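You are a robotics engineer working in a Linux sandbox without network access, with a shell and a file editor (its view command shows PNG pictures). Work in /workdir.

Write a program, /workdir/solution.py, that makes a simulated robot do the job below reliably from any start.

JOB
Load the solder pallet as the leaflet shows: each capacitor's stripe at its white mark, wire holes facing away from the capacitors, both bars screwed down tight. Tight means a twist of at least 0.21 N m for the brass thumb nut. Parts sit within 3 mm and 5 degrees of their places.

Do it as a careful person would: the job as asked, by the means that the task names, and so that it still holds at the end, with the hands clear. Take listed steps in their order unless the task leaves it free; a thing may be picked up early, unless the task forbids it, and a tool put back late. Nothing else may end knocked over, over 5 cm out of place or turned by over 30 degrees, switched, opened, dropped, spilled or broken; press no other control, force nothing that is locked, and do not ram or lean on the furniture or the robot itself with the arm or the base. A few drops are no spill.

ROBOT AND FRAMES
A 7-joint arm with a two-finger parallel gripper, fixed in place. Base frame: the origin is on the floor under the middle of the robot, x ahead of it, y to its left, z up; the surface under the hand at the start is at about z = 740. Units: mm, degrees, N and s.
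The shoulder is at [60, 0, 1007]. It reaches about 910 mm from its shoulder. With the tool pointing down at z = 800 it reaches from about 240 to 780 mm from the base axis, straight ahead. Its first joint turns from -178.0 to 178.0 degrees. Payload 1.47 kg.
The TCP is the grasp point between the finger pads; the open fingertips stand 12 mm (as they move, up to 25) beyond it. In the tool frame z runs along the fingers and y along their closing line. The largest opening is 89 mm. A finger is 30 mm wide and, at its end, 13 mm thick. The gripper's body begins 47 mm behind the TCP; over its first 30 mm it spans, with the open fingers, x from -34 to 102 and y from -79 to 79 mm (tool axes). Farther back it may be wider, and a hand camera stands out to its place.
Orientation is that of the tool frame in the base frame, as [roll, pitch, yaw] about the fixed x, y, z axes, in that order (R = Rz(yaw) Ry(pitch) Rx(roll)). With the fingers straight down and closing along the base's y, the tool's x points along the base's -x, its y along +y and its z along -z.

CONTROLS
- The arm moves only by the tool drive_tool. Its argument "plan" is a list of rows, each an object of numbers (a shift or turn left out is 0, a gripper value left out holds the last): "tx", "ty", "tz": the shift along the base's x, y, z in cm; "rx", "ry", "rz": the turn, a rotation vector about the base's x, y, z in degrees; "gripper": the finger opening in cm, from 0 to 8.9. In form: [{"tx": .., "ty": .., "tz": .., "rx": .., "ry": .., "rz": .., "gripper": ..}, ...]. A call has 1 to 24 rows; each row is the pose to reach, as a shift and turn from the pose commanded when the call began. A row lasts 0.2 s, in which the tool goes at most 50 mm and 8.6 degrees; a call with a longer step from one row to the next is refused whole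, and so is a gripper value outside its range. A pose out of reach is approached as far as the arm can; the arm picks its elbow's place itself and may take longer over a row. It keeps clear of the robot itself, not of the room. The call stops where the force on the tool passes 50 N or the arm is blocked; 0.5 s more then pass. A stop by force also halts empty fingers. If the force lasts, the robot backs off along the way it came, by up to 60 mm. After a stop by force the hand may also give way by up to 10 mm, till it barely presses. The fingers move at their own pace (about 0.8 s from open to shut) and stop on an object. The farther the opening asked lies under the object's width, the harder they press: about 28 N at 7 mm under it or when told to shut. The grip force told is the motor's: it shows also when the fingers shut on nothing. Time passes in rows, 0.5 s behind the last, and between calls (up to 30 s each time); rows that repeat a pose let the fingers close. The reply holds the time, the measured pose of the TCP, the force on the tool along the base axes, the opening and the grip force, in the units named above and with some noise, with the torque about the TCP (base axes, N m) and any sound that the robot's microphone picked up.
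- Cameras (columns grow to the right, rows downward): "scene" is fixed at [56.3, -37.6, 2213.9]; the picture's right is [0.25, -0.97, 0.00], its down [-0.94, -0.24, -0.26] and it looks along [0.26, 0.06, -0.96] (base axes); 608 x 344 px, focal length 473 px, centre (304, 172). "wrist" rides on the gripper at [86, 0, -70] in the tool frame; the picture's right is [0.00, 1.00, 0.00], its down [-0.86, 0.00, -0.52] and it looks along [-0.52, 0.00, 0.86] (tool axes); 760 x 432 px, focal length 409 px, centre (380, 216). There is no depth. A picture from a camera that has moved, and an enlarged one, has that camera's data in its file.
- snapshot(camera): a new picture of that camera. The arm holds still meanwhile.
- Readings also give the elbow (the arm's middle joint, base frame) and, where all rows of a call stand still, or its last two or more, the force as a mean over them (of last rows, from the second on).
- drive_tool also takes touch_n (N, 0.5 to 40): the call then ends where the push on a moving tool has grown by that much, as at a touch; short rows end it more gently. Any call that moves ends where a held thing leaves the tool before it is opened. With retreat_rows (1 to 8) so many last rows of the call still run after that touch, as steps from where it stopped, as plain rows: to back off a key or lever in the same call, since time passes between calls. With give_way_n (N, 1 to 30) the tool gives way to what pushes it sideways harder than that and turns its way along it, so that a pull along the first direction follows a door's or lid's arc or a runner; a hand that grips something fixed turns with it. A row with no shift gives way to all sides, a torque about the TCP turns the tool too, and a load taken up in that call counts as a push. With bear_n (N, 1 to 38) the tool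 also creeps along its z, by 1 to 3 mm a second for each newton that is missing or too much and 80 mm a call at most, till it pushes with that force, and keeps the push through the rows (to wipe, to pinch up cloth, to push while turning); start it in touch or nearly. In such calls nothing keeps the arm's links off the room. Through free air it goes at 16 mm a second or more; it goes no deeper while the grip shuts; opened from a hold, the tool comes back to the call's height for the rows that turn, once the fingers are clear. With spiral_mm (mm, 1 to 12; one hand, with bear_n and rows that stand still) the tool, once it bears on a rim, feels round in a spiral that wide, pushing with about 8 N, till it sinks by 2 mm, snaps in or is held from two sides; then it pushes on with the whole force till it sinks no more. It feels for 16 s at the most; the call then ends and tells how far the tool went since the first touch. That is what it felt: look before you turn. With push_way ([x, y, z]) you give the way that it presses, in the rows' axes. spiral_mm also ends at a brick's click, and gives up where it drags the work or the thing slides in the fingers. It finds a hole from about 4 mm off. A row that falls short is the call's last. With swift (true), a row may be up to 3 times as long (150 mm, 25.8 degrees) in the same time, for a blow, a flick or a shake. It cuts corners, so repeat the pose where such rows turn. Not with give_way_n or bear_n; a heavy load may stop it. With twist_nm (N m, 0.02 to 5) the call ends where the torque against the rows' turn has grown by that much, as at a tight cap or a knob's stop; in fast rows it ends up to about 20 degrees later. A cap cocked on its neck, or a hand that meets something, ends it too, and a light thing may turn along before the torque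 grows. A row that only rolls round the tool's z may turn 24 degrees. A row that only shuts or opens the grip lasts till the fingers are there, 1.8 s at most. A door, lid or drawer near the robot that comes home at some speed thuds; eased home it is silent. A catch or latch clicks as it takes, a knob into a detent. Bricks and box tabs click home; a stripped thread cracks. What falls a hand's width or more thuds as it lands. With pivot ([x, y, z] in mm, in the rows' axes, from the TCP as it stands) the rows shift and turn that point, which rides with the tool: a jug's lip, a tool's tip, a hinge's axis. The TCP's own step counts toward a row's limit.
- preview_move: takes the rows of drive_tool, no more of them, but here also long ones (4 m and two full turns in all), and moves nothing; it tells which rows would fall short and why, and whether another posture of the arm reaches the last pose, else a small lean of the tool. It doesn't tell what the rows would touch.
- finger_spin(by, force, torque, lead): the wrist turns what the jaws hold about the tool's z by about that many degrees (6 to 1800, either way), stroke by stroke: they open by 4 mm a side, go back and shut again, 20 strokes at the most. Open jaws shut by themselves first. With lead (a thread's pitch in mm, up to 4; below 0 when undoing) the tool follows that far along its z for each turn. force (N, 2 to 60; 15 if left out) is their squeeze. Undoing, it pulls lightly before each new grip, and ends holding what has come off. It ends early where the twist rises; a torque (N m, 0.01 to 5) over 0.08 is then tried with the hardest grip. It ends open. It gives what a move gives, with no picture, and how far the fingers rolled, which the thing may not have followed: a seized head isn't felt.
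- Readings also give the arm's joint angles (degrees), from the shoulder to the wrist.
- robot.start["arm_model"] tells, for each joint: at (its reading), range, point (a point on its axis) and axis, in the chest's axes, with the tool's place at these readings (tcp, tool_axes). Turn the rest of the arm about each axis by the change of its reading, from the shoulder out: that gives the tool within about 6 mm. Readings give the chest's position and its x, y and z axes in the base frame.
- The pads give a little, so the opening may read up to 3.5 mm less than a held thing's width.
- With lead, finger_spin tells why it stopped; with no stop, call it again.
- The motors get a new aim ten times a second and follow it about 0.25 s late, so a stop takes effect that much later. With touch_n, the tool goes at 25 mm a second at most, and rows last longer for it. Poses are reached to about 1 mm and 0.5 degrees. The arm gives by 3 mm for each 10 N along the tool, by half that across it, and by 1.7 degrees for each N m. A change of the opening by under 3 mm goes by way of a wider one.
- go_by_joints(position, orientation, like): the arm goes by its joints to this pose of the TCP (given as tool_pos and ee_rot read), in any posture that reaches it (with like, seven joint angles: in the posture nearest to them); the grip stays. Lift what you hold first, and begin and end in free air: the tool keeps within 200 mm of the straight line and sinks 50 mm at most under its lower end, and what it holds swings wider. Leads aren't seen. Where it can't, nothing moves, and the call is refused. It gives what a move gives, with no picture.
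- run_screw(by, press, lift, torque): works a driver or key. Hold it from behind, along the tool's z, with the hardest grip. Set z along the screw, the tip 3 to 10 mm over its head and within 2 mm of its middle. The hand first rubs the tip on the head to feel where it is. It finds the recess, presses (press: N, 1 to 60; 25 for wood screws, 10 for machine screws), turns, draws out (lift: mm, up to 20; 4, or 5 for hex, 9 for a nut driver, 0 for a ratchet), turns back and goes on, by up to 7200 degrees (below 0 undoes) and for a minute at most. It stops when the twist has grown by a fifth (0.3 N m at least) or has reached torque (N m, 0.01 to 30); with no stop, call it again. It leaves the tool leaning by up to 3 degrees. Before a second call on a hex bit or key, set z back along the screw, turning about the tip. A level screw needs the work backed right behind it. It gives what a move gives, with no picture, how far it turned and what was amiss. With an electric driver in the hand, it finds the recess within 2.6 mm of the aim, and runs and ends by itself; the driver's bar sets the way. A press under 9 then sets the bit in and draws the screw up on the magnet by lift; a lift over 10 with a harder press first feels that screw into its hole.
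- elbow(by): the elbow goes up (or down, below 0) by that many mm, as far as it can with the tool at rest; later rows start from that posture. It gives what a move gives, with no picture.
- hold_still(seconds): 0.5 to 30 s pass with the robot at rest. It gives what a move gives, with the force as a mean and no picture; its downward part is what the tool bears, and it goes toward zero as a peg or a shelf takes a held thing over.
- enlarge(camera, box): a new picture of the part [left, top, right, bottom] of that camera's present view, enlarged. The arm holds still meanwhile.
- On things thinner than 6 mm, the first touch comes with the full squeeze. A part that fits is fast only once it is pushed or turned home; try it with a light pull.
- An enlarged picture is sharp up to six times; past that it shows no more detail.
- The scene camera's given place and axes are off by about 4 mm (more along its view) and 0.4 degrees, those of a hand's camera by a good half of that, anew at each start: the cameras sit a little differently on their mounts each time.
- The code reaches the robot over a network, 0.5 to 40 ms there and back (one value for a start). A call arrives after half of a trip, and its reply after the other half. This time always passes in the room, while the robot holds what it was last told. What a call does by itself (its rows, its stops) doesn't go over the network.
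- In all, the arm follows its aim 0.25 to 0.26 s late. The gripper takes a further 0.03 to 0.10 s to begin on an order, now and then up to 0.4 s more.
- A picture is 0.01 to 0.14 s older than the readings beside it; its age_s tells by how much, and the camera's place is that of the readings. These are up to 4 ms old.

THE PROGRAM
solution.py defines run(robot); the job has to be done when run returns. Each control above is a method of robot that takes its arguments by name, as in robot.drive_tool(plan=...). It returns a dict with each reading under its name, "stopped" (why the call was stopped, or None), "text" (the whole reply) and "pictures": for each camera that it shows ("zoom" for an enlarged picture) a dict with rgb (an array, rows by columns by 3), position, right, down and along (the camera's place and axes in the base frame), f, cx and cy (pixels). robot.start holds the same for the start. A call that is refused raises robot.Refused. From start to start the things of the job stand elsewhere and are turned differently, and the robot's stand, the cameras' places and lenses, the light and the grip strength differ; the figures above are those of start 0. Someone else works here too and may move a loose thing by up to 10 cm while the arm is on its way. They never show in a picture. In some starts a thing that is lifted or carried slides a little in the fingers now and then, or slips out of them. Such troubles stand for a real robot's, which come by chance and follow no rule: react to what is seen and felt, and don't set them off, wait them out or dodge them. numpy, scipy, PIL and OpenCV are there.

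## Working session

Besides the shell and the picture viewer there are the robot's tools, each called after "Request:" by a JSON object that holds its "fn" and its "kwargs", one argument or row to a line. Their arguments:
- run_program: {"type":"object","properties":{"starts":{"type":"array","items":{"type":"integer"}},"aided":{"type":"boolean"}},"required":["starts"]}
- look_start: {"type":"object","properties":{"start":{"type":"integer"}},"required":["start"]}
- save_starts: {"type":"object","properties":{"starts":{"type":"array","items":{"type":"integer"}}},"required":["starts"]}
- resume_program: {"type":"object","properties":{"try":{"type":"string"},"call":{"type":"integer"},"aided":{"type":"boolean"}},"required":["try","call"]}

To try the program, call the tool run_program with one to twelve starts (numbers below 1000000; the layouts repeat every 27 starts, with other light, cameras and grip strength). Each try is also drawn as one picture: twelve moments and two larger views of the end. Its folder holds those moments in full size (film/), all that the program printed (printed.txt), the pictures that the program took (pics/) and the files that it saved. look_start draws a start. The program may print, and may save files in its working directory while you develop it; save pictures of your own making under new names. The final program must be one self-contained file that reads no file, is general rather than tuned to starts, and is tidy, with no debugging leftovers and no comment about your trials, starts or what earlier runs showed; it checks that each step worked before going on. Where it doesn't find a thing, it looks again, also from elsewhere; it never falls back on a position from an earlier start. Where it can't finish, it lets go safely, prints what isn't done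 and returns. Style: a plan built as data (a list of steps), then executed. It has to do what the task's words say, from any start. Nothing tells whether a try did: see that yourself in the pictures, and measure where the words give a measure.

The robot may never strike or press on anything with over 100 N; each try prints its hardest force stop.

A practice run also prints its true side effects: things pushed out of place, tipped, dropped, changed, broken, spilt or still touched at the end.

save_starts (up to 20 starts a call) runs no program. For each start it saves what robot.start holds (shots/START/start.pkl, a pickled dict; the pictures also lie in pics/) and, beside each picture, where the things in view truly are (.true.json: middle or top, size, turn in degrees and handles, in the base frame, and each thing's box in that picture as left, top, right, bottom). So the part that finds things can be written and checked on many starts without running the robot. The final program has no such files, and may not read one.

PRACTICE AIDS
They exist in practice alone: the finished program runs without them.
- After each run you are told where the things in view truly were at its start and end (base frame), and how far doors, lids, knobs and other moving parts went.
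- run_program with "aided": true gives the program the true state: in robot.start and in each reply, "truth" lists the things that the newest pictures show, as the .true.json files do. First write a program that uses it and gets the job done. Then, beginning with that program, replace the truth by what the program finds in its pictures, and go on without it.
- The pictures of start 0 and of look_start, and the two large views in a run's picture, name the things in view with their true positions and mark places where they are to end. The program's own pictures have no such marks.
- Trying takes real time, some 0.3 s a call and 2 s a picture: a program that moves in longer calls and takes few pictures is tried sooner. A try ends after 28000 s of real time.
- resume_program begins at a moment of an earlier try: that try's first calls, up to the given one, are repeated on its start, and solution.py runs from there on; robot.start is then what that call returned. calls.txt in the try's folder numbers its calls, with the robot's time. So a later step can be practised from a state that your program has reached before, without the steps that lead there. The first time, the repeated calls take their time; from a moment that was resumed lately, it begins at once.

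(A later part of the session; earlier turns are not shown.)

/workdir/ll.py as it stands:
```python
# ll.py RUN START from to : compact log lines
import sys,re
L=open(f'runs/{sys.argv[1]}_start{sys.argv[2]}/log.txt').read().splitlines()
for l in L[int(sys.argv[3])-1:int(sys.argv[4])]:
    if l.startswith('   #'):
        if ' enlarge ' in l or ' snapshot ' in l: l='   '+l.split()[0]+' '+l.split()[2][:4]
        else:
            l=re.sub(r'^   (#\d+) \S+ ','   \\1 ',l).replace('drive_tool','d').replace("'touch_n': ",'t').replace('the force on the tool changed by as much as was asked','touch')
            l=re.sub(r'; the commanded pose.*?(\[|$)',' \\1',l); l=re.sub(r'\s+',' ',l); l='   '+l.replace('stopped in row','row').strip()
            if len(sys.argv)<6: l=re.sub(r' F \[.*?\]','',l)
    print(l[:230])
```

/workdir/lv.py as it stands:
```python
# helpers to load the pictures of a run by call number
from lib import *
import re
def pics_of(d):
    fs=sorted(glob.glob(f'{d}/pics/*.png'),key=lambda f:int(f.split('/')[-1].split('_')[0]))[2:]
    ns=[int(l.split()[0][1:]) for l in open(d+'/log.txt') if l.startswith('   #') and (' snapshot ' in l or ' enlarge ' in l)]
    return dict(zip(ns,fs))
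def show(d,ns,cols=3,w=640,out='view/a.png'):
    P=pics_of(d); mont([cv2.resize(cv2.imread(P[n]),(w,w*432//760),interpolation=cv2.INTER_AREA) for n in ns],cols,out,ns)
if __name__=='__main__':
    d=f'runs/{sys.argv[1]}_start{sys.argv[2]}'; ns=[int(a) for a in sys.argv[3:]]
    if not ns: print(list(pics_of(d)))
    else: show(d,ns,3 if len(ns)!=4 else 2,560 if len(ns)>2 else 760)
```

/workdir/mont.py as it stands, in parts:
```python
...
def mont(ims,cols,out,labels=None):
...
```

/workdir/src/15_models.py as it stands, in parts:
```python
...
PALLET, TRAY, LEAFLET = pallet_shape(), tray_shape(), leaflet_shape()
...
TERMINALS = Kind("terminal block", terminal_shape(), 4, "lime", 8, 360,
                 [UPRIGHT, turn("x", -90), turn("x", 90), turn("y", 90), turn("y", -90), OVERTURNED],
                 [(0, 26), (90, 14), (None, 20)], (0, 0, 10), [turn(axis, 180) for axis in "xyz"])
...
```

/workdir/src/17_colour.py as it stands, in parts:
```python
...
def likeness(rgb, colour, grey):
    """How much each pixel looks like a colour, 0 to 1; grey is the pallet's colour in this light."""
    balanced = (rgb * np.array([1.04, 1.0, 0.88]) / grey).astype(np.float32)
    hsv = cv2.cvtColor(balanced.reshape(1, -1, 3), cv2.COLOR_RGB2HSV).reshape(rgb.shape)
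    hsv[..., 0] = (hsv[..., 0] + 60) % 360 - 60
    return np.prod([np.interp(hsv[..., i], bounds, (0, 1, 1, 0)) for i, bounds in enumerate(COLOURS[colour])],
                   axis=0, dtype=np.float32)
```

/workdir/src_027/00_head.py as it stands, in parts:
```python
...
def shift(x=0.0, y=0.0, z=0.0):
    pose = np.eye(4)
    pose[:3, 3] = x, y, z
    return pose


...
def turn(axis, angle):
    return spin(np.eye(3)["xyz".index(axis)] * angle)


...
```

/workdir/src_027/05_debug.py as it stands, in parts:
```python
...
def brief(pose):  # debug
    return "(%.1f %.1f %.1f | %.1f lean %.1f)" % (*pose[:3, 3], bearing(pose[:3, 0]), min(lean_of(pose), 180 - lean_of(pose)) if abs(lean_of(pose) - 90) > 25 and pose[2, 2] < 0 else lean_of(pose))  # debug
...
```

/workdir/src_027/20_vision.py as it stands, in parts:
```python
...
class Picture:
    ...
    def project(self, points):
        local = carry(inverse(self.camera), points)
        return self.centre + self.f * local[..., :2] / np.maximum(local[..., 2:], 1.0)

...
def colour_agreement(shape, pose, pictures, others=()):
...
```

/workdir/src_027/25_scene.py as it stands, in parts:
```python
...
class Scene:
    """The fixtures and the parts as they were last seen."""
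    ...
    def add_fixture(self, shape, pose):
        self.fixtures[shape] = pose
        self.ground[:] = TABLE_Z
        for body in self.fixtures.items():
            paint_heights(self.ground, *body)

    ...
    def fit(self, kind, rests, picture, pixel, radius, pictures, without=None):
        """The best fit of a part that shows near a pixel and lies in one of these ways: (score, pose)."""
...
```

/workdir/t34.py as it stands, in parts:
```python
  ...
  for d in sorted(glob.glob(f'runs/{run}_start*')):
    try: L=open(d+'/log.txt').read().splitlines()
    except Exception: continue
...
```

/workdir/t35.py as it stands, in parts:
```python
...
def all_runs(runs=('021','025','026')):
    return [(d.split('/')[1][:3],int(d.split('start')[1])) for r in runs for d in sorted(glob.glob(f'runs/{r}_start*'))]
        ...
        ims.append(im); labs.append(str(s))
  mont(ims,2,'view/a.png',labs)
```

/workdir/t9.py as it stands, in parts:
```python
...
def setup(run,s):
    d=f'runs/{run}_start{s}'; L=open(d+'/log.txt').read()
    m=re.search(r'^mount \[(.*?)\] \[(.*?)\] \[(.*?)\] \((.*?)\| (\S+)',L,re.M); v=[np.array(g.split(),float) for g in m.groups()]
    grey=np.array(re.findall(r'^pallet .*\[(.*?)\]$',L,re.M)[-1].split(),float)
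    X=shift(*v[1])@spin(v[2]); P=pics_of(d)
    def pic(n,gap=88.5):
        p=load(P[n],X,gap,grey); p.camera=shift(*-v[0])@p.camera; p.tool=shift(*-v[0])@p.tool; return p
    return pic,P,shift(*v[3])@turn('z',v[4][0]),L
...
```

```bash
cd /workdir && export OMP_NUM_THREADS=1 OPENBLAS_NUM_THREADS=1 && cat > t39.py <<'E'
# refit lying terminals in examine pictures with the present colours
from t35 import *
for run,s in ([('027',158)] if sys.argv[1]=='m' else [r for r in all_runs(('021','025','026','027')) if r!=('027',158)]):
    pic,P,pal,L=setup(run,s); n=0; cnt=0
    sc=Scene(); sc.add_fixture(PALLET,pal)
    m=re.findall(r'fixture True \S+ \((.*?)\| (\S+)',L)[-1]; sc.add_fixture(TRAY,shift(*map(float,m[0].split()))@turn('z',float(m[1])))
    for l in L.splitlines():
        if l.startswith('   #'): n=int(l.split()[0][1:]); gap=float(l.split('gap ')[1].split()[0])
        m=re.match(r'  examine (terminal block) (\S+) \((.*?)\| (\S+) lean (\S+)\)',l)
        if m and float(m[5])>20 and n in P and cnt<14:
            p=pic(n,gap); pt=np.array(m[3].split(),float); cnt+=1
            sco,pose=sc.fit(TERMINALS,TERMINALS.rests,p,p.project(pt),18,[p])
            print(run,s,n,'old',m[2],m[3],m[5],'new %.2f'%sco,brief(pose) if pose is not None else '', 'col %.2f'%colour_agreement(TERMINALS.shape,pose,[p]),flush=True)
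E
(python t39.py m > o1.txt 2>&1 &) ; python t39.py r > o2.txt 2>&1; sleep 5; cat o1.txt; cat o2.txt
```

```text
027 158 538 old 0.49 415.9 71.1 763.9  90.0 new 0.36 (392.0 53.5 757.9 | -90.4 lean 90.0) col 0.69
027 158 552 old 0.36 407.0 83.0 769.8  29.0 new 0.33 (398.6 92.7 751.0 | -92.6 lean 0.0) col 0.74
027 158 566 old 0.55 375.6 66.5 763.9  90.0 new 0.28 (400.1 67.5 763.9 | 165.6 lean 90.0) col 0.55
027 158 574 old 0.53 373.0 63.9 763.9  90.0 new 0.29 (399.2 62.0 763.9 | 111.5 lean 90.0) col 0.56
027 158 1401 old 0.47 460.2 -271.9 752.9  90.0 new 0.72 (445.6 -271.7 746.9 | -147.7 lean 90.0) col 0.80
027 158 1452 old 0.26 436.8 -25.2 763.9  90.0 new 0.28 (430.1 -50.5 770.9 | -88.0 lean 0.0) col 0.47
027 158 1476 old 0.45 421.1 -67.0 776.9  34.1 new 0.26 (422.3 -78.4 763.9 | 38.9 lean 90.0) col 0.51
027 158 1499 old 0.42 412.5 -72.6 767.2  44.4 new 0.37 (413.0 -52.2 763.9 | 81.2 lean 90.0) col 0.52
027 158 1541 old 0.45 493.9 56.3 763.9  90.0 new 0.41 (480.8 47.4 763.9 | -54.4 lean 90.0) col 0.77
027 158 1564 old 0.55 455.0 59.5 779.4  55.8 new 0.39 (464.5 61.5 751.0 | -79.2 lean 0.0) col 0.82
027 158 1576 old 0.67 485.9 75.5 757.9  90.0 new 0.35 (473.0 66.8 757.9 | -116.4 lean 90.0) col 0.73
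027 158 1583 old 0.63 485.6 75.0 757.9  90.0 new 0.35 (472.7 63.4 770.9 | 91.9 lean 0.0) col 0.60
027 158 1691 old 0.57 486.9 74.9 757.9  90.0 new 0.38 (473.4 66.0 757.9 | -117.2 lean 90.0) col 0.75
027 158 1807 old 0.50 486.5 74.1 763.9  59.1 new 0.37 (473.0 68.1 763.9 | 159.0 lean 90.0) col 0.58
025 103 634 old 0.67 450.8 131.2 746.9  90.0 new 0.68 (451.2 131.8 752.9 | 172.3 lean 90.0) col 1.00
025 103 662 old 0.93 535.1 -239.3 746.9  90.0 new 0.93 (535.1 -239.2 746.9 | 29.7 lean 90.0) col 1.00
025 120 487 old 0.55 498.6 -205.5 752.9  90.0 new 0.47 (493.8 -222.8 746.9 | -152.2 lean 90.0) col 0.82
025 123 453 old 0.88 529.7 -98.6 746.9  90.0 new 0.88 (529.7 -98.5 746.9 | 179.9 lean 90.0) col 0.97
025 61 446 old 0.46 388.4 128.2 764.9  90.0 new 0.50 (380.4 121.3 758.9 | -158.5 lean 90.0) col 1.00
025 61 471 old 0.89 421.7 -315.2 746.9  90.0 new 0.88 (421.6 -315.3 746.9 | 120.2 lean 90.0) col 1.00
025 61 509 old 0.81 417.8 -301.6 752.9  90.0 new 0.85 (417.8 -301.6 752.9 | 14.5 lean 90.0) col 1.00
026 126 444 old 0.67 480.9 -220.7 746.9  90.0 new 0.67 (480.9 -220.7 746.9 | 179.9 lean 90.0) col 0.75
026 126 489 old 0.91 617.0 -14.3 746.9  90.0 new 0.91 (617.1 -14.2 746.9 | 23.1 lean 90.0) col 1.00
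026 126 512 old 0.89 480.7 -221.7 746.9  90.0 new 0.90 (480.7 -221.7 746.9 | 0.5 lean 90.0) col 1.00
027 150 395 old 0.80 549.6 -98.7 746.9  90.0 new 0.81 (549.6 -98.7 746.9 | -179.7 lean 90.0) col 0.91
```

```bash
cd /workdir && export OMP_NUM_THREADS=1 OPENBLAS_NUM_THREADS=1 && cat > t40.py <<'E'
from t35 import *
pic,P,pal,L=setup('027',158); ims=[];labs=[]
for n in (538,552,566,574):
    p=pic(n); ims.append(p.rgb[:,:,::-1].astype(np.uint8)); labs.append(str(n))
    l=likeness(p.rgb,'lime',p.grey); ims.append(np.repeat((255*l).astype(np.uint8)[...,None],3,2)); labs.append('lime')
print(p.grey)
mont([cv2.resize(i,(570,324)) for i in ims],2,'view/a.png',labs)
E
python t40.py
```

```text
[114.72 111.95 103.87]
```

View /workdir/view/a.png

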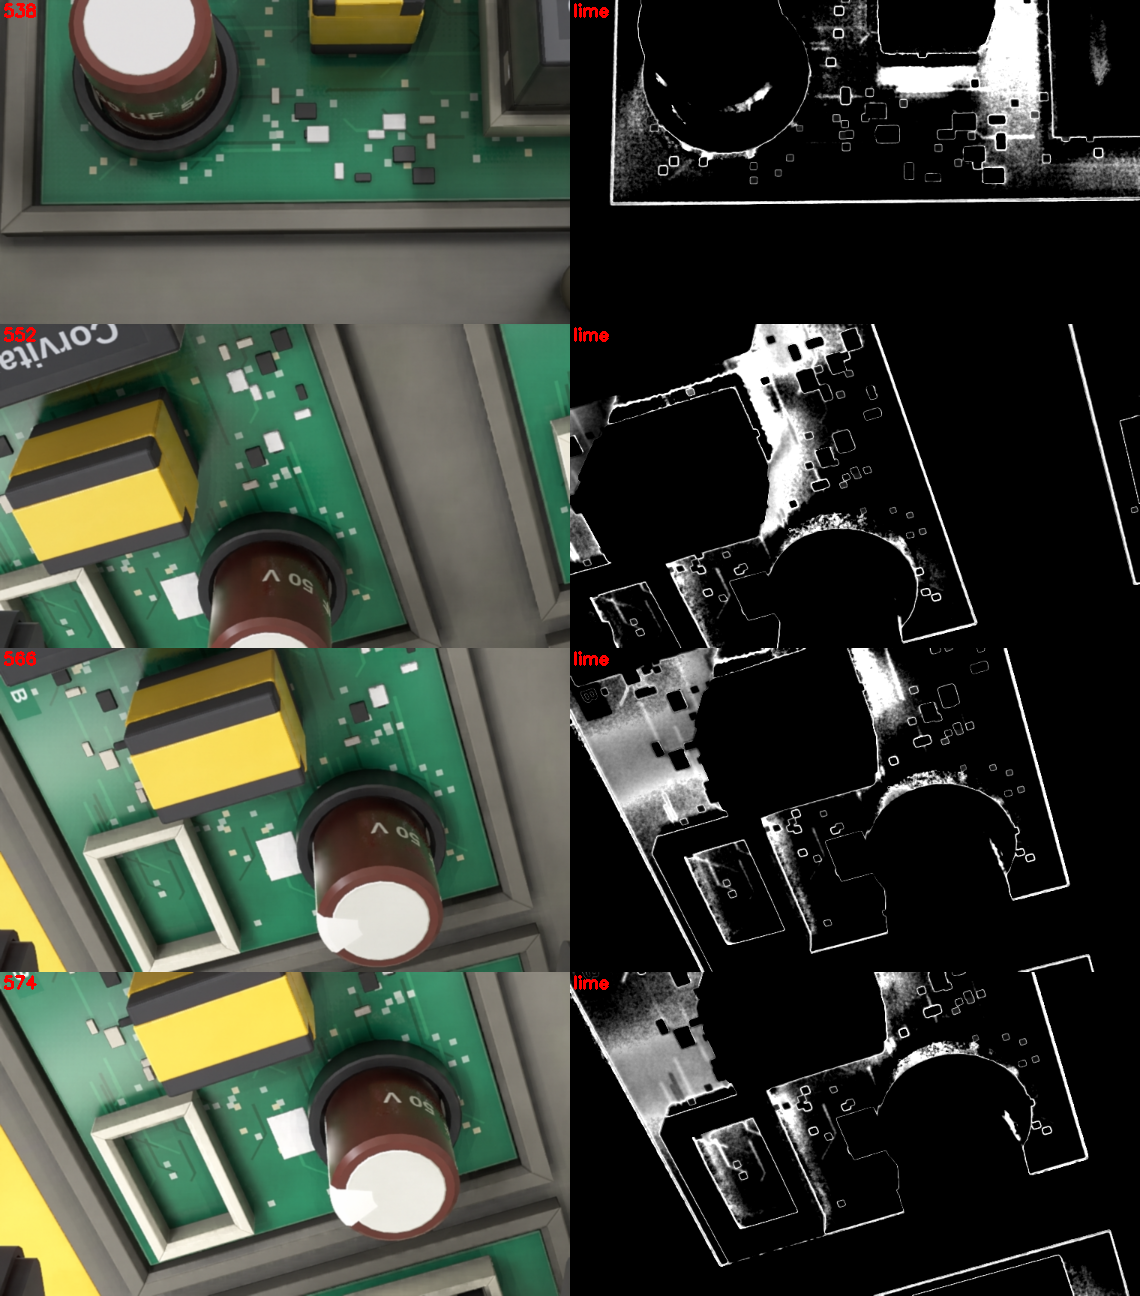

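```bash
cd /workdir && grep -n "terminal" runs/027_start158/log.txt | grep -v "^.*blob" | head -40 | cut -c1-220; echo; grep -n "blob terminal" runs/027_start158/log.txt | head -30; echo; for d in runs/02[1567]_*; do [ $d != runs/027_start158 ] && grep -H "  study" $d/log.txt | sed 's/runs\///; s/\/log.txt//; s/_start/ /' | awk '{print}' ; done | sed -E 's/\(([0-9.-]+) ([0-9.-]+) ([0-9.-]+) \| [0-9.-]+ lean ([0-9.]+)\)/(\1 \2 \3 L\4)/g' | awk '{m=0; for(i=1;i<=NF;i++) if($i ~ /^0\.[0-9][0-9]$/ && $i>m) m=$i; if (m<0.6) print}' | cut -c1-170
```

```text
65:FOUND [('board', [0.89, 0.82, 0.87, 0.86]), ('bar', [0.86, 0.74]), ('orange relay', [0.88]), ('blue relay', [0.78, 0.86]), ('thumb nut', [0.59, 0.6]), ('terminal block', [0.81, 0.75, 0.76, 0.5]), ('black relay', [0.69
741:  gone terminal block (322.4 -313.7 746.9 | 22.1 lean 90.0)
815:STEP put a terminal block on the far left board cpu 138.75
822:  examine terminal block 0.49 (415.9 71.1 763.9 | -150.7 lean 90.0) free -0.01 (415.9 70.9 763.7 | -52.6 lean 90.7) rival 0.42
829:  study terminal block 0.28 (400.1 75.0 770.9 | 90.1 lean 0.0) free 0.37 (400.0 77.2 768.9 | 85.7 lean 29.0)
831:TROUBLE there is no way to take the terminal block
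843:  examine terminal block 0.36 (407.0 83.0 769.8 | -101.4 lean 29.0) free -0.03 (407.3 82.9 769.6 | -99.7 lean 27.3) rival 0.36
849:  study terminal block 0.38 (382.9 75.3 763.9 | 153.9 lean 90.0) free 0.41 (386.9 73.4 767.0 | -25.9 lean 111.0)
851:TROUBLE there is no way to take the terminal block
864:  examine terminal block 0.55 (375.6 66.5 763.9 | 101.0 lean 90.0) free 0.01 (375.5 66.6 763.5 | 122.9 lean 91.3) rival 0.31
866:TROUBLE there is no way to take the terminal block
878:  examine terminal block 0.53 (373.0 63.9 763.9 | -28.5 lean 90.0) free 0.01 (373.2 63.9 763.9 | 110.7 lean 87.9) rival 0.50
885:  study terminal block 0.31 (340.8 53.7 757.9 | 97.3 lean 90.0) free 0.44 (356.6 52.6 755.0 | -90.0 lean 95.4)
897:  seek terminal block 4 [346.54  52.58 833.5 ]
910:  examine terminal block 0.88 (586.4 157.6 740.0 | -46.2 lean 0.0) free 0.02 (586.4 157.6 740.7 | -46.4 lean 1.0) rival 0.60
958:  examine terminal block 0.93 (471.4 38.5 752.6 | -87.8 lean 0.0) free 0.02 (471.5 38.5 753.5 | -87.7 lean 1.0) rival 0.63
960:STEP put a terminal block on the far right board cpu 270.24
964:  examine terminal block 0.86 (349.3 386.7 752.0 | 43.3 lean 0.0) free 0.00 (348.8 386.7 752.0 | 42.9 lean 1.4) rival 0.54
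991:  examine terminal block 0.86 (474.0 -97.8 752.6 | -88.1 lean 0.0) free 0.02 (473.6 -98.0 753.0 | -88.1 lean 1.5) rival 0.57
993:STEP put a terminal block on the near left board cpu 272.21
998:  examine terminal block 0.87 (373.9 458.7 740.0 | -54.8 lean 0.0) free 0.00 (373.9 458.8 740.0 | -54.8 lean 0.1) rival 0.54
1069:TROUBLE the terminal block does not go into its place
1090:  examine terminal block 0.88 (578.9 479.6 740.0 | -105.4 lean 0.0) free 0.01 (578.9 479.5 740.4 | -105.3 lean 0.9) rival 0.55
1164:TROUBLE the terminal block does not go into its place
1184:  examine terminal block 0.86 (452.4 -280.0 740.0 | -150.2 lean 0.0) free 0.01 (452.1 -280.0 740.0 | -150.3 lean 0.8) rival 0.55
1255:TROUBLE the terminal block does not go into its place
1275:  examine terminal block 0.84 (439.6 -369.9 740.0 | -150.5 lean 0.0) free 0.01 (439.2 -370.0 739.9 | -150.6 lean 1.1) rival 0.55
1346:TROUBLE the terminal block does not go into its place
1366:  examine terminal block 0.85 (452.5 -282.4 740.0 | -148.5 lean 0.0) free -0.01 (452.0 -282.6 739.5 | -148.6 lean 1.0) rival 0.55
1438:TROUBLE the terminal block does not go into its place
1458:  examine terminal block 0.84 (441.0 -373.8 740.0 | -150.7 lean 0.0) free 0.02 (440.5 -374.0 739.7 | -150.7 lean 1.2) rival 0.74
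1530:TROUBLE the terminal block does not go into its place
1550:  examine terminal block 0.85 (453.1 -278.4 740.0 | -150.7 lean 0.0) free 0.01 (452.9 -278.5 740.1 | -150.7 lean 0.8) rival 0.55
1622:TROUBLE the terminal block does not go into its place
1642:  examine terminal block 0.83 (440.6 -373.5 740.0 | -150.2 lean 0.0) free 0.03 (440.1 -373.7 739.8 | -150.2 lean 1.3) rival 0.55
1713:TROUBLE the terminal block does not go into its place
1733:  examine terminal block 0.83 (452.2 -284.3 740.0 | -150.0 lean 0.0) free 0.01 (451.8 -284.4 739.9 | -150.0 lean 1.1) rival 0.55
1808:TROUBLE the terminal block does not go into its place
1828:  examine terminal block 0.83 (452.2 -372.3 740.0 | -149.1 lean 0.0) free 0.02 (451.8 -372.5 739.8 | -149.1 lean 1.1) rival 0.55
1898:TROUBLE the terminal block does not go into its place

47:  blob terminal block [353. 387.] 0.81 (350.2 387.4 752.0 | 43.0 lean 0.0)
48:  blob terminal block [582. 157.] 0.41 (585.8 161.3 740.0 | 131.3 lean 0.0)
49:  blob terminal block [577. 477.] 0.75 (578.7 479.3 740.0 | -106.1 lean 0.0)
50:  blob terminal block [380. 457.] 0.76 (377.1 459.7 740.0 | -54.7 lean 0.0)
51:  blob terminal block [ 366. -309.] 0.37 (366.8 -319.6 759.9 | -90.3 lean 0.0)
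52:  blob terminal block [ 316. -319.] 0.50 (322.4 -313.7 746.9 | 22.1 lean 90.0)
743:  blob terminal block [406.  92.] 0.61 (397.9 74.9 763.9 | 10.1 lean 90.0)
905:  blob terminal block [579. 155.] 0.79 (582.7 157.0 740.0 | -46.5 lean 0.0)
2126:  blob terminal block [ 451. -281.] 0.53 (442.4 -283.3 752.9 | 138.2 lean 90.0)
2127:  blob terminal block [ 440. -372.] 0.49 (439.9 -372.9 740.0 | -149.4 lean 0.0)
2289:  blob terminal block [ 457. -273.] 0.48 (455.7 -272.1 740.0 | -170.6 lean 0.0)
2332:  blob terminal block [ 441. -371.] 0.46 (441.0 -373.4 740.0 | -148.9 lean 0.0)
2333:  blob terminal block [422. -14.] 0.64 (413.5 -31.7 763.9 | 11.3 lean 90.0)
2456:  blob terminal block [502.  57.] 0.48 (482.6 49.8 763.9 | -18.6 lean 90.0)
3356:  blob terminal block [422.  65.] 0.51 (440.7 59.5 763.9 | 98.8 lean 90.0)

021 130:  study capacitor 0.16 (552.8 338.6 762.9 L90.0) free 0.22 (555.6 341.4 759.1 L82.4)
021 130:  study capacitor 0.14 (567.3 328.2 762.9 L90.0) free 0.25 (566.6 326.1 751.5 L83.0)
021 130:  study capacitor 0.15 (566.8 325.8 751.5 L83.0) free 0.18 (570.3 327.2 752.2 L98.1)
021 130:  study capacitor 0.08 (534.2 363.9 752.0 L0.0) free 0.10 (534.1 361.4 743.7 L5.0)
021 130:  study capacitor 0.21 (566.8 340.4 762.9 L90.0) free 0.23 (565.7 340.7 760.3 L83.2)
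021 130:  study capacitor 0.07 (560.6 317.6 762.9 L90.0) free 0.14 (550.6 312.5 785.3 L25.5)
021 130:  study capacitor 0.21 (560.3 340.4 762.9 L90.0) free 0.21 (555.8 341.6 757.8 L82.9)
021 130:  study capacitor 0.12 (566.5 302.7 752.0 L0.0) free 0.15 (567.2 313.5 748.6 L21.8)
021 130:  study capacitor 0.11 (576.1 335.9 763.0 L90.0) free 0.21 (569.7 340.3 759.8 L76.8)
021 130:  study capacitor 0.18 (556.6 339.8 762.9 L90.0) free 0.26 (557.9 340.9 758.8 L80.0)
021 130:  study capacitor 0.21 (564.6 340.3 762.9 L90.0) free 0.21 (556.4 341.4 757.4 L81.8)
021 130:  study capacitor 0.14 (553.2 341.5 762.9 L90.0) free 0.22 (556.0 341.2 759.1 L84.3)
021 130:  study capacitor 0.05 (278.9 -151.5 740.0 L0.0) free 0.07 (280.0 -164.8 737.2 L28.1)
021 130:  study capacitor 0.20 (570.2 340.4 763.0 L90.0) free 0.23 (566.0 341.4 757.2 L81.9)
021 130:  study capacitor 0.17 (569.7 340.1 762.9 L90.0) free 0.23 (567.2 341.3 758.7 L83.4)
021 130:  study capacitor 0.17 (569.3 339.4 762.9 L90.0) free 0.21 (569.6 340.6 760.4 L83.7)
025 103:  study capacitor 0.46 (527.7 -257.8 750.9 L90.0) free 0.48 (527.7 -257.8 750.8 L90.3)
025 113:  study capacitor 0.03 (414.5 124.1 752.0 L0.0) free 0.11 (436.0 96.1 762.9 L13.5)
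026 132:  study thumb nut 0.36 (655.9 149.5 753.7 L90.0) free 0.46 (663.6 152.0 745.9 L46.7)
026 135:  study board 0.03 (415.6 -230.4 740.0 L0.0) free 0.04 (422.4 -226.4 742.9 L4.9)
026 138:  study black relay 0.09 (172.1 -110.1 764.8 L90.0) free 0.27 (153.5 -94.8 765.0 L85.4)
026 138:  study black relay 0.15 (145.9 -141.0 740.0 L0.0) free 0.25 (146.0 -128.7 763.7 L87.0)
026 138:  study black relay 0.15 (136.3 -114.1 740.0 L0.0) free 0.25 (137.7 -114.1 743.4 L4.2)
026 138:  study black relay 0.11 (146.4 -127.8 764.8 L90.0) free 0.22 (144.3 -128.8 763.7 L87.0)
026 138:  study black relay 0.10 (143.3 -76.2 764.8 L90.0) free 0.14 (149.1 -75.2 749.8 L29.2)
026 138:  study black relay 0.09 (192.3 -111.7 764.8 L90.0) free 0.15 (162.0 -94.6 766.5 L70.0)
026 138:  study black relay 0.12 (166.3 -111.7 740.0 L0.0) free 0.25 (151.2 -112.6 761.2 L103.1)
026 138:  study black relay 0.05 (199.5 -197.4 740.0 L0.0) free 0.07 (233.7 -199.3 765.4 L76.0)
026 138:  study black relay 0.19 (476.2 184.3 775.8 L90.0) free 0.19 (460.6 169.7 773.3 L90.2)
026 138:  study black relay 0.19 (462.5 158.6 766.8 L90.0) free 0.22 (462.1 155.9 758.0 L96.6)
026 138:  study black relay 0.19 (462.6 158.8 766.8 L90.0) free 0.22 (476.5 158.3 747.6 L7.9)
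026 138:  study black relay 0.19 (462.7 158.6 766.8 L90.0) free 0.24 (474.7 136.1 806.5 L50.8)
026 138:  study black relay 0.15 (513.1 62.7 780.6 L0.0) free 0.17 (515.7 63.0 781.8 L5.0)
026 138:  study black relay 0.12 (551.9 88.4 775.8 L90.0) free 0.15 (561.4 90.8 776.2 L72.9)
026 138:  study black relay 0.10 (603.7 16.1 766.8 L90.0) free 0.14 (574.4 17.4 765.3 L88.6)
026 138:  study black relay 0.14 (557.8 85.5 775.8 L90.0) free 0.13 (582.5 88.1 778.1 L57.6)
026 138:  study black relay 0.13 (590.7 164.9 775.8 L90.0) free 0.31 (557.0 206.1 826.3 L110.7)
026 138:  study black relay 0.13 (590.8 164.9 775.8 L90.0) free 0.16 (575.0 183.0 813.1 L109.9)
026 138:  study black relay 0.16 (491.0 62.1 751.0 L0.0) free 0.21 (476.9 35.6 752.4 L11.3)
026 138:  study black relay 0.13 (541.3 88.1 775.8 L90.0) free 0.12 (560.5 76.2 770.9 L45.2)
026 138:  study black relay 0.05 (296.8 66.9 755.8 L90.0) free 0.12 (271.0 76.0 771.6 L89.8)
026 138:  study black relay 0.13 (145.5 -98.4 740.0 L0.0) free 0.22 (146.9 -91.3 741.3 L2.6)
026 138:  study black relay 0.02 (244.0 -162.8 740.0 L0.0) free 0.03 (251.9 -136.8 761.0 L30.2)
026 138:  study black relay 0.02 (232.1 -170.3 740.0 L0.0) free 0.03 (249.4 -150.8 758.1 L33.9)
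026 157:  study capacitor 0.29 (570.4 152.3 750.9 L90.0) free 0.45 (570.4 148.6 750.6 L72.1)
027 140:  study thumb nut 0.48 (488.7 -315.8 753.7 L90.0) free 0.54 (488.8 -315.6 754.3 L90.3)
027 148:  study board 0.12 (502.8 -300.2 740.0 L0.0) free 0.12 (502.8 -300.0 740.7 L0.7)
027 163:  study thumb nut 0.42 (737.8 1.5 740.0 L0.0) free 0.57 (737.8 1.2 741.0 L0.4)
```

```bash
cd /workdir && for d in runs/02[1567]_*; do awk -v d=$d '/^STEP/{s=$0} /^  carrier/{n++; if($2<0.66) print d, NR, $0, "|", substr(s,6,45)}' $d/log.txt; done | awk '{c[$1]++; if(c[$1]<=6) print}' | cut -c6-170; cat runs/02[567]_*/log.txt | grep "^  carrier" | awk '{print $2}' | sort -n | awk '{a[NR]=$1} END{print NR, a[1], a[int(NR*.05)], a[int(NR*.1)], a[int(NR*.25)], a[int(NR*.5)]}'; echo; grep -h "examine board" runs/02[567]_*/log.txt | awk '{print $3}' | sort -n | awk '{a[NR]=$1} END{print NR, a[1], a[int(NR*.05)], a[int(NR*.1)], a[int(NR*.25)], a[int(NR*.5)]}'
```

```text
021_start61 1134   carrier 0.62 [-1.16 -0.23] -0.61 | check the parts beside the bars cpu 81.02
021_start61 1143   carrier 0.60 [0.7 0.7] -1.17 | check the parts beside the bars cpu 81.02
021_start61 1157   carrier 0.60 [0.01 0.07] -0.24 | check the parts beside the bars cpu 81.02
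021_start61 1171   carrier 0.57 [-0.23 -0.02] -0.01 | check the parts beside the bars cpu 81.02
021_start61 1180   carrier 0.59 [ 0.29 -0.09] -0.06 | check the parts beside the bars cpu 81.02
021_start61 1195   carrier 0.56 [-0.26 -0.02] 0.13 | check the parts beside the bars cpu 81.02
027_start158 181   carrier 0.55 [ 1.29 -0.31] -0.07 | put a board on the near left pocket cpu 35.93
027_start158 192   carrier 0.54 [ 0.27 -0.24] 0.05 | put a board on the near left pocket cpu 35.93
027_start158 205   carrier 0.52 [-0.39  0.18] -0.07 | put a board on the near left pocket cpu 35.93
027_start158 1012   carrier 0.31 [-11.67 -11.71] 0.37 | put a terminal block on the near left board c
027_start158 1022   carrier 0.31 [-11.07 -12.21] -1.58 | put a terminal block on the near left board c
027_start158 1032   carrier 0.34 [-11.39 -12.21] -1.37 | put a terminal block on the near left board c
964 0.28 0.31 0.66 0.79 0.84

312 0.03 0.72 0.79 0.83 0.86
```

```bash
cd /workdir && python ll.py 027 158 140 225 | cut -c1-200; python lv.py 027 158 104 112 120 && echo ok
```

```text
   #77 d 3 (328.6 -369.0 794.9 | -90.9 lean 0.1) gap 33.60 q [-24 16 -29 131 13 36 27]
   #78 d 5 {t6} (329.1 -368.8 776.5 | -90.9 lean 0.1) gap 33.60 q [-26 19 -28 131 16 33 26]
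   #79 d 2 (330.0 -369.3 776.7 | -90.9 lean 0.1) gap 25.90 q [-26 19 -28 131 16 33 26]
   #80 enla
  in hand 0.71 [ 0.35  1.27 -0.26] [ 0.  -0.  -0.5]
   #81 d 3 (329.6 -369.1 785.2 | -90.9 lean 0.1) gap 25.90 q [-25 18 -28 131 15 34 26]
   #82 d 24 (339.8 -265.3 859.2 | -90.3 lean 0.4) gap 17.90 q [-17 -7 -27 144 -5 42 50] row 9: the held thing left the tool
TROUBLE the arm was stopped in row 9: the held thing left the tool; the commanded pose is now the measured one
  seek board 4 [ 329.29 -354.68  859.2 ]
   #83 d 11 (342.1 -324.2 965.9 | -113.6 lean 31.3) gap 88.60 q [-22 -12 -12 135 -41 57 101]
   #84 snap
   #85 d 23 (293.0 -358.8 964.1 | 7.3 lean 31.2) gap 88.60 q [ 8 -45 -70 138 -18 48 -57]
   #86 snap
  follow True 0.59 [1.18 0.33] 0.11
  FOLLOW 0.80 (array([ 1.43970685, -3.18466191]), np.float64(-0.002259487987182097))
  blob board [ 327. -385.] 0.56 (330.5 -362.6 740.0 | -91.2 lean 0.0)
  move 0.45 26.20 (330.4 -365.6 776.1 | 88.8 lean 0.0) -> (371.2 82.3 787.1 | 90.0 lean 0.0)
   #87 d 2 (293.3 -358.3 1020.7 | 7.7 lean 31.2) gap 88.60 q [ 7 -45 -63 132 -15 56 -55]
   #88 d 1 (287.9 -351.9 1019.5 | 7.7 lean 31.2) gap 88.60 q [ 5 -46 -62 133 -16 56 -55]
   #89 go_by_joints 0 {'position': [288.74325416057013, -352.244976793187, 1020.0], 'like': [-57.000836159464086, -11.146137423634201, -0.0, 120.05111524883826, -6.638208446864638e-15, 71.095022174777
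   #90 d 24 (331.0 -364.9 836.9 | 88.7 lean 0.4) gap 59.60 q [ -50 8 -4 130 0 42 -142]
   #91 d 1 (330.9 -364.8 837.0 | 88.7 lean 0.4) gap 59.60 q [ -50 8 -4 130 0 42 -142]
   #92 enla
  examine board 0.82 (331.5 -360.6 740.0 | -91.2 lean 0.0) free 0.06 (331.5 -361.0 739.1 | -91.2 lean 0.2) rival 0.00
  sits the near left pocket [ -39.73 -445.94  -11.  ] [ 0.    0.   -1.17]
  move 0.00 26.20 (331.4 -363.6 776.1 | 88.8 lean 0.0) -> (371.2 82.3 787.1 | 90.0 lean 0.0)
   #93 d 8 (331.2 -364.3 795.0 | 88.7 lean 0.2) gap 34.20 q [ -50 14 -3 132 2 35 -143]
   #94 d 3 (331.2 -364.6 794.2 | 88.7 lean 0.2) gap 34.20 q [ -50 14 -3 132 2 34 -143]
   #95 d 3 (331.3 -362.8 795.2 | 88.7 lean 0.2) gap 34.20 q [ -50 13 -3 132 2 35 -143]
   #96 d 3 (332.4 -363.2 794.1 | 88.7 lean 0.2) gap 34.20 q [ -50 14 -3 132 2 34 -143]
   #97 d 3 (331.2 -363.9 794.4 | 88.7 lean 0.2) gap 34.20 q [ -50 14 -3 132 2 34 -143]
   #98 d 5 {t6} (330.6 -363.8 775.5 | 88.7 lean 0.1) gap 34.20 q [ -50 16 -3 132 2 32 -144]
   #99 d 2 (330.7 -363.8 775.7 | 88.7 lean 0.2) gap 26.00 q [ -50 16 -3 132 2 32 -144]
   #100 enla
  in hand 0.75 [ 0.07  1.42 -0.  ] [ 0.    0.   -0.25]
   #101 d 3 (330.3 -363.7 783.8 | 88.7 lean 0.2) gap 26.00 q [ -50 15 -3 132 2 33 -144]
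   #102 d 24 (370.1 81.4 804.0 | 90.3 lean 0.1) gap 26.00 q [-20 -12 38 159 14 32 -86]
   #103 d 1 (370.1 81.3 804.0 | 90.3 lean 0.1) gap 26.00 q [-20 -12 38 159 14 32 -86]
   #104 enla
  hold 0.80 0.86 0.56 [-0.3   0.18  0.61] [-0.   -0.14  0.  ] was [-1.   -0.    0.    3.2  -0.    1.    0.    1.34 -0.    0.   -1.   35.71]
   #105 snap
  carrier 0.55 [ 1.29 -0.31] -0.07
   #106 d 2 (371.5 82.3 802.6 | 90.3 lean 0.1) gap 26.00 q [-21 -12 38 158 13 31 -85]
   #107 d 3 {t6} (371.4 82.5 791.8 | 90.3 lean 0.1) gap 26.00 q [-22 -9 38 159 11 28 -84]
   #108 d 3 (371.1 81.5 791.1 | 90.3 lean 0.1) gap 26.00 q [-22 -9 38 159 11 28 -84]
   #109 d 3 (371.1 81.6 792.1 | 90.3 lean 0.1) gap 26.00 q [-21 -9 38 159 12 28 -84]
   #110 d 10 {t5} (371.3 81.4 790.2 | 90.3 lean 0.4) gap 26.00 q [-22 -8 39 159 10 28 -83] row 5: touch
  insert 0 height 3.47 [ 0.07 -0.72] [-0.45  0.1   0.27]
   #111 d 4 (370.9 81.1 802.2 | 90.3 lean 0.2) gap 26.00 q [-20 -12 37 159 14 31 -86]
   #112 enla
  hold 0.79 0.87 0.62 [-0.36  0.18  0.63] [-0.   -0.25  0.  ] was [-1.   -0.    0.    3.2  -0.    1.    0.    1.34 -0.    0.   -1.   35.71]
   #113 snap
  carrier 0.54 [ 0.27 -0.24] 0.05
   #114 d 2 (372.0 82.0 802.0 | 89.8 lean 0.2) gap 26.00 q [-20 -11 37 158 13 31 -85]
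   #115 d 3 {t6} (370.1 82.3 791.9 | 89.8 lean 0.2) gap 26.00 q [-21 -9 38 159 12 28 -84]
   #116 d 3 (371.9 80.8 793.0 | 89.8 lean 0.2) gap 26.00 q [-21 -9 38 159 12 29 -84]
   #117 d 3 (372.1 82.4 791.1 | 89.8 lean 0.2) gap 26.00 q [-21 -8 38 159 11 28 -83]
   #118 d 3 (370.6 81.5 792.5 | 89.8 lean 0.2) gap 26.00 q [-21 -9 38 159 12 28 -84]
   #119 d 3 (371.6 81.7 792.2 | 89.8 lean 0.2) gap 26.00 q [-21 -9 38 159 12 28 -84]
   #120 d 10 {t5} (371.7 81.3 790.4 | 89.8 lean 0.2) gap 26.00 q [-21 -8 38 159 11 28 -83] row 4: touch
  insert 1 height 3.70 [ 0.35 -0.3 ] [-0.05 -0.   -0.28]
   #121 d 4 (371.6 81.4 803.2 | 89.8 lean 0.2) gap 26.00 q [-20 -12 37 158 14 31 -85]
   #122 enla
  hold 0.79 0.87 0.61 [-0.35  0.17  0.64] [-0.   -0.24  0.  ] was [-1.   -0.    0.    3.2  -0.    1.    0.    1.34 -0.    0.   -1.   35.71]
   #123 snap
  carrier 0.52 [-0.39  0.18] -0.07
  follow True 0.51 [-0.4   0.18] -0.08
  FOLLOW 0.80 (array([-0.3252311 ,  4.16071926]), np.float64(0.019733929447082507))
   #124 d 2 (371.0 85.6 801.8 | 90.3 lean 0.2) gap 26.00 q [-20 -11 37 158 13 31 -84]
   #125 d 3 {t6} (371.4 85.1 791.4 | 90.3 lean 0.2) gap 26.00 q [-21 -8 38 159 11 28 -83]
   #126 d 3 (371.2 85.2 791.9 | 90.3 lean 0.2) gap 26.00 q [-20 -9 38 159 11 28 -83]
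   #127 d 3 (370.4 86.4 791.8 | 90.3 lean 0.2) gap 26.00 q [-20 -9 38 159 12 28 -83]
   #128 d 3 (371.2 86.4 791.4 | 90.3 lean 0.2) gap 26.00 q [-20 -8 38 159 11 28 -83]
   #129 d 3 (371.1 85.1 792.2 | 90.3 lean 0.2) gap 26.00 q [-20 -9 38 159 12 28 -83]
   #130 d 3 (371.2 86.2 792.1 | 90.3 lean 0.2) gap 26.00 q [-20 -9 38 159 11 28 -83]
   #131 d 10 {t5} (371.4 86.2 786.6 | 90.3 lean 0.3) gap 26.00 q [-21 -7 38 159 10 27 -82] row 8: touch
  insert 2 height -0.09 [0.37 0.6 ] [ 0.15 -0.    0.2 ]
   #132 d 2 (371.4 86.2 786.6 | 90.3 lean 0.3) gap 33.80 q [-21 -7 38 159 10 27 -82]
   #133 d 6 (371.3 85.5 846.2 | 90.3 lean 0.3) gap 33.80 q [-16 -20 33 156 17 42 -88]
   #134 enla
  examine board 0.87 (373.2 89.1 751.0 | -89.8 lean 0.0) free 0.05 (373.1 88.7 750.1 | -89.9 lean 0.4) rival 0.00
  sits the near left pocket [ 0.72  0.19 -0.  ] [ 0.   -0.    0.19]
STEP put a board on the near right pocket cpu 48.24
  move 0.06 26.20 (448.8 -392.5 776.1 | 78.3 lean 0.0) -> (372.4 -51.9 787.1 | 90.0 lean 0.0)
   #135 elbow 0 {'by': 300} (371.3 85.4 846.2 | 90.3 lean 0.3) gap 33.80 q [ 4 -17 11 156 5 40 -79]
   #136 d 16 (449.1 -390.8 835.6 | 78.1 lean 0.4) gap 60.10 q [ -28 25 -18 108 10 48 -130]Traceback (most recent call last):
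  File "/workdir/lv.py", line 13, in <module>
    else: show(d,ns,3 if len(ns)!=4 else 2,560 if len(ns)>2 else 760)
          ~~~~^^^^^^^^^^^^^^^^^^^^^^^^^^^^^^^^^^^^^^^^^^^^^^^^^^^^^^^
  File "/workdir/lv.py", line 9, in show
    P=pics_of(d); mont([cv2.resize(cv2.imread(P[n]),(w,w*432//760),interpolation=cv2.INTER_AREA) for n in ns],cols,out,ns)
                                              ~^^^
KeyError: 120
```

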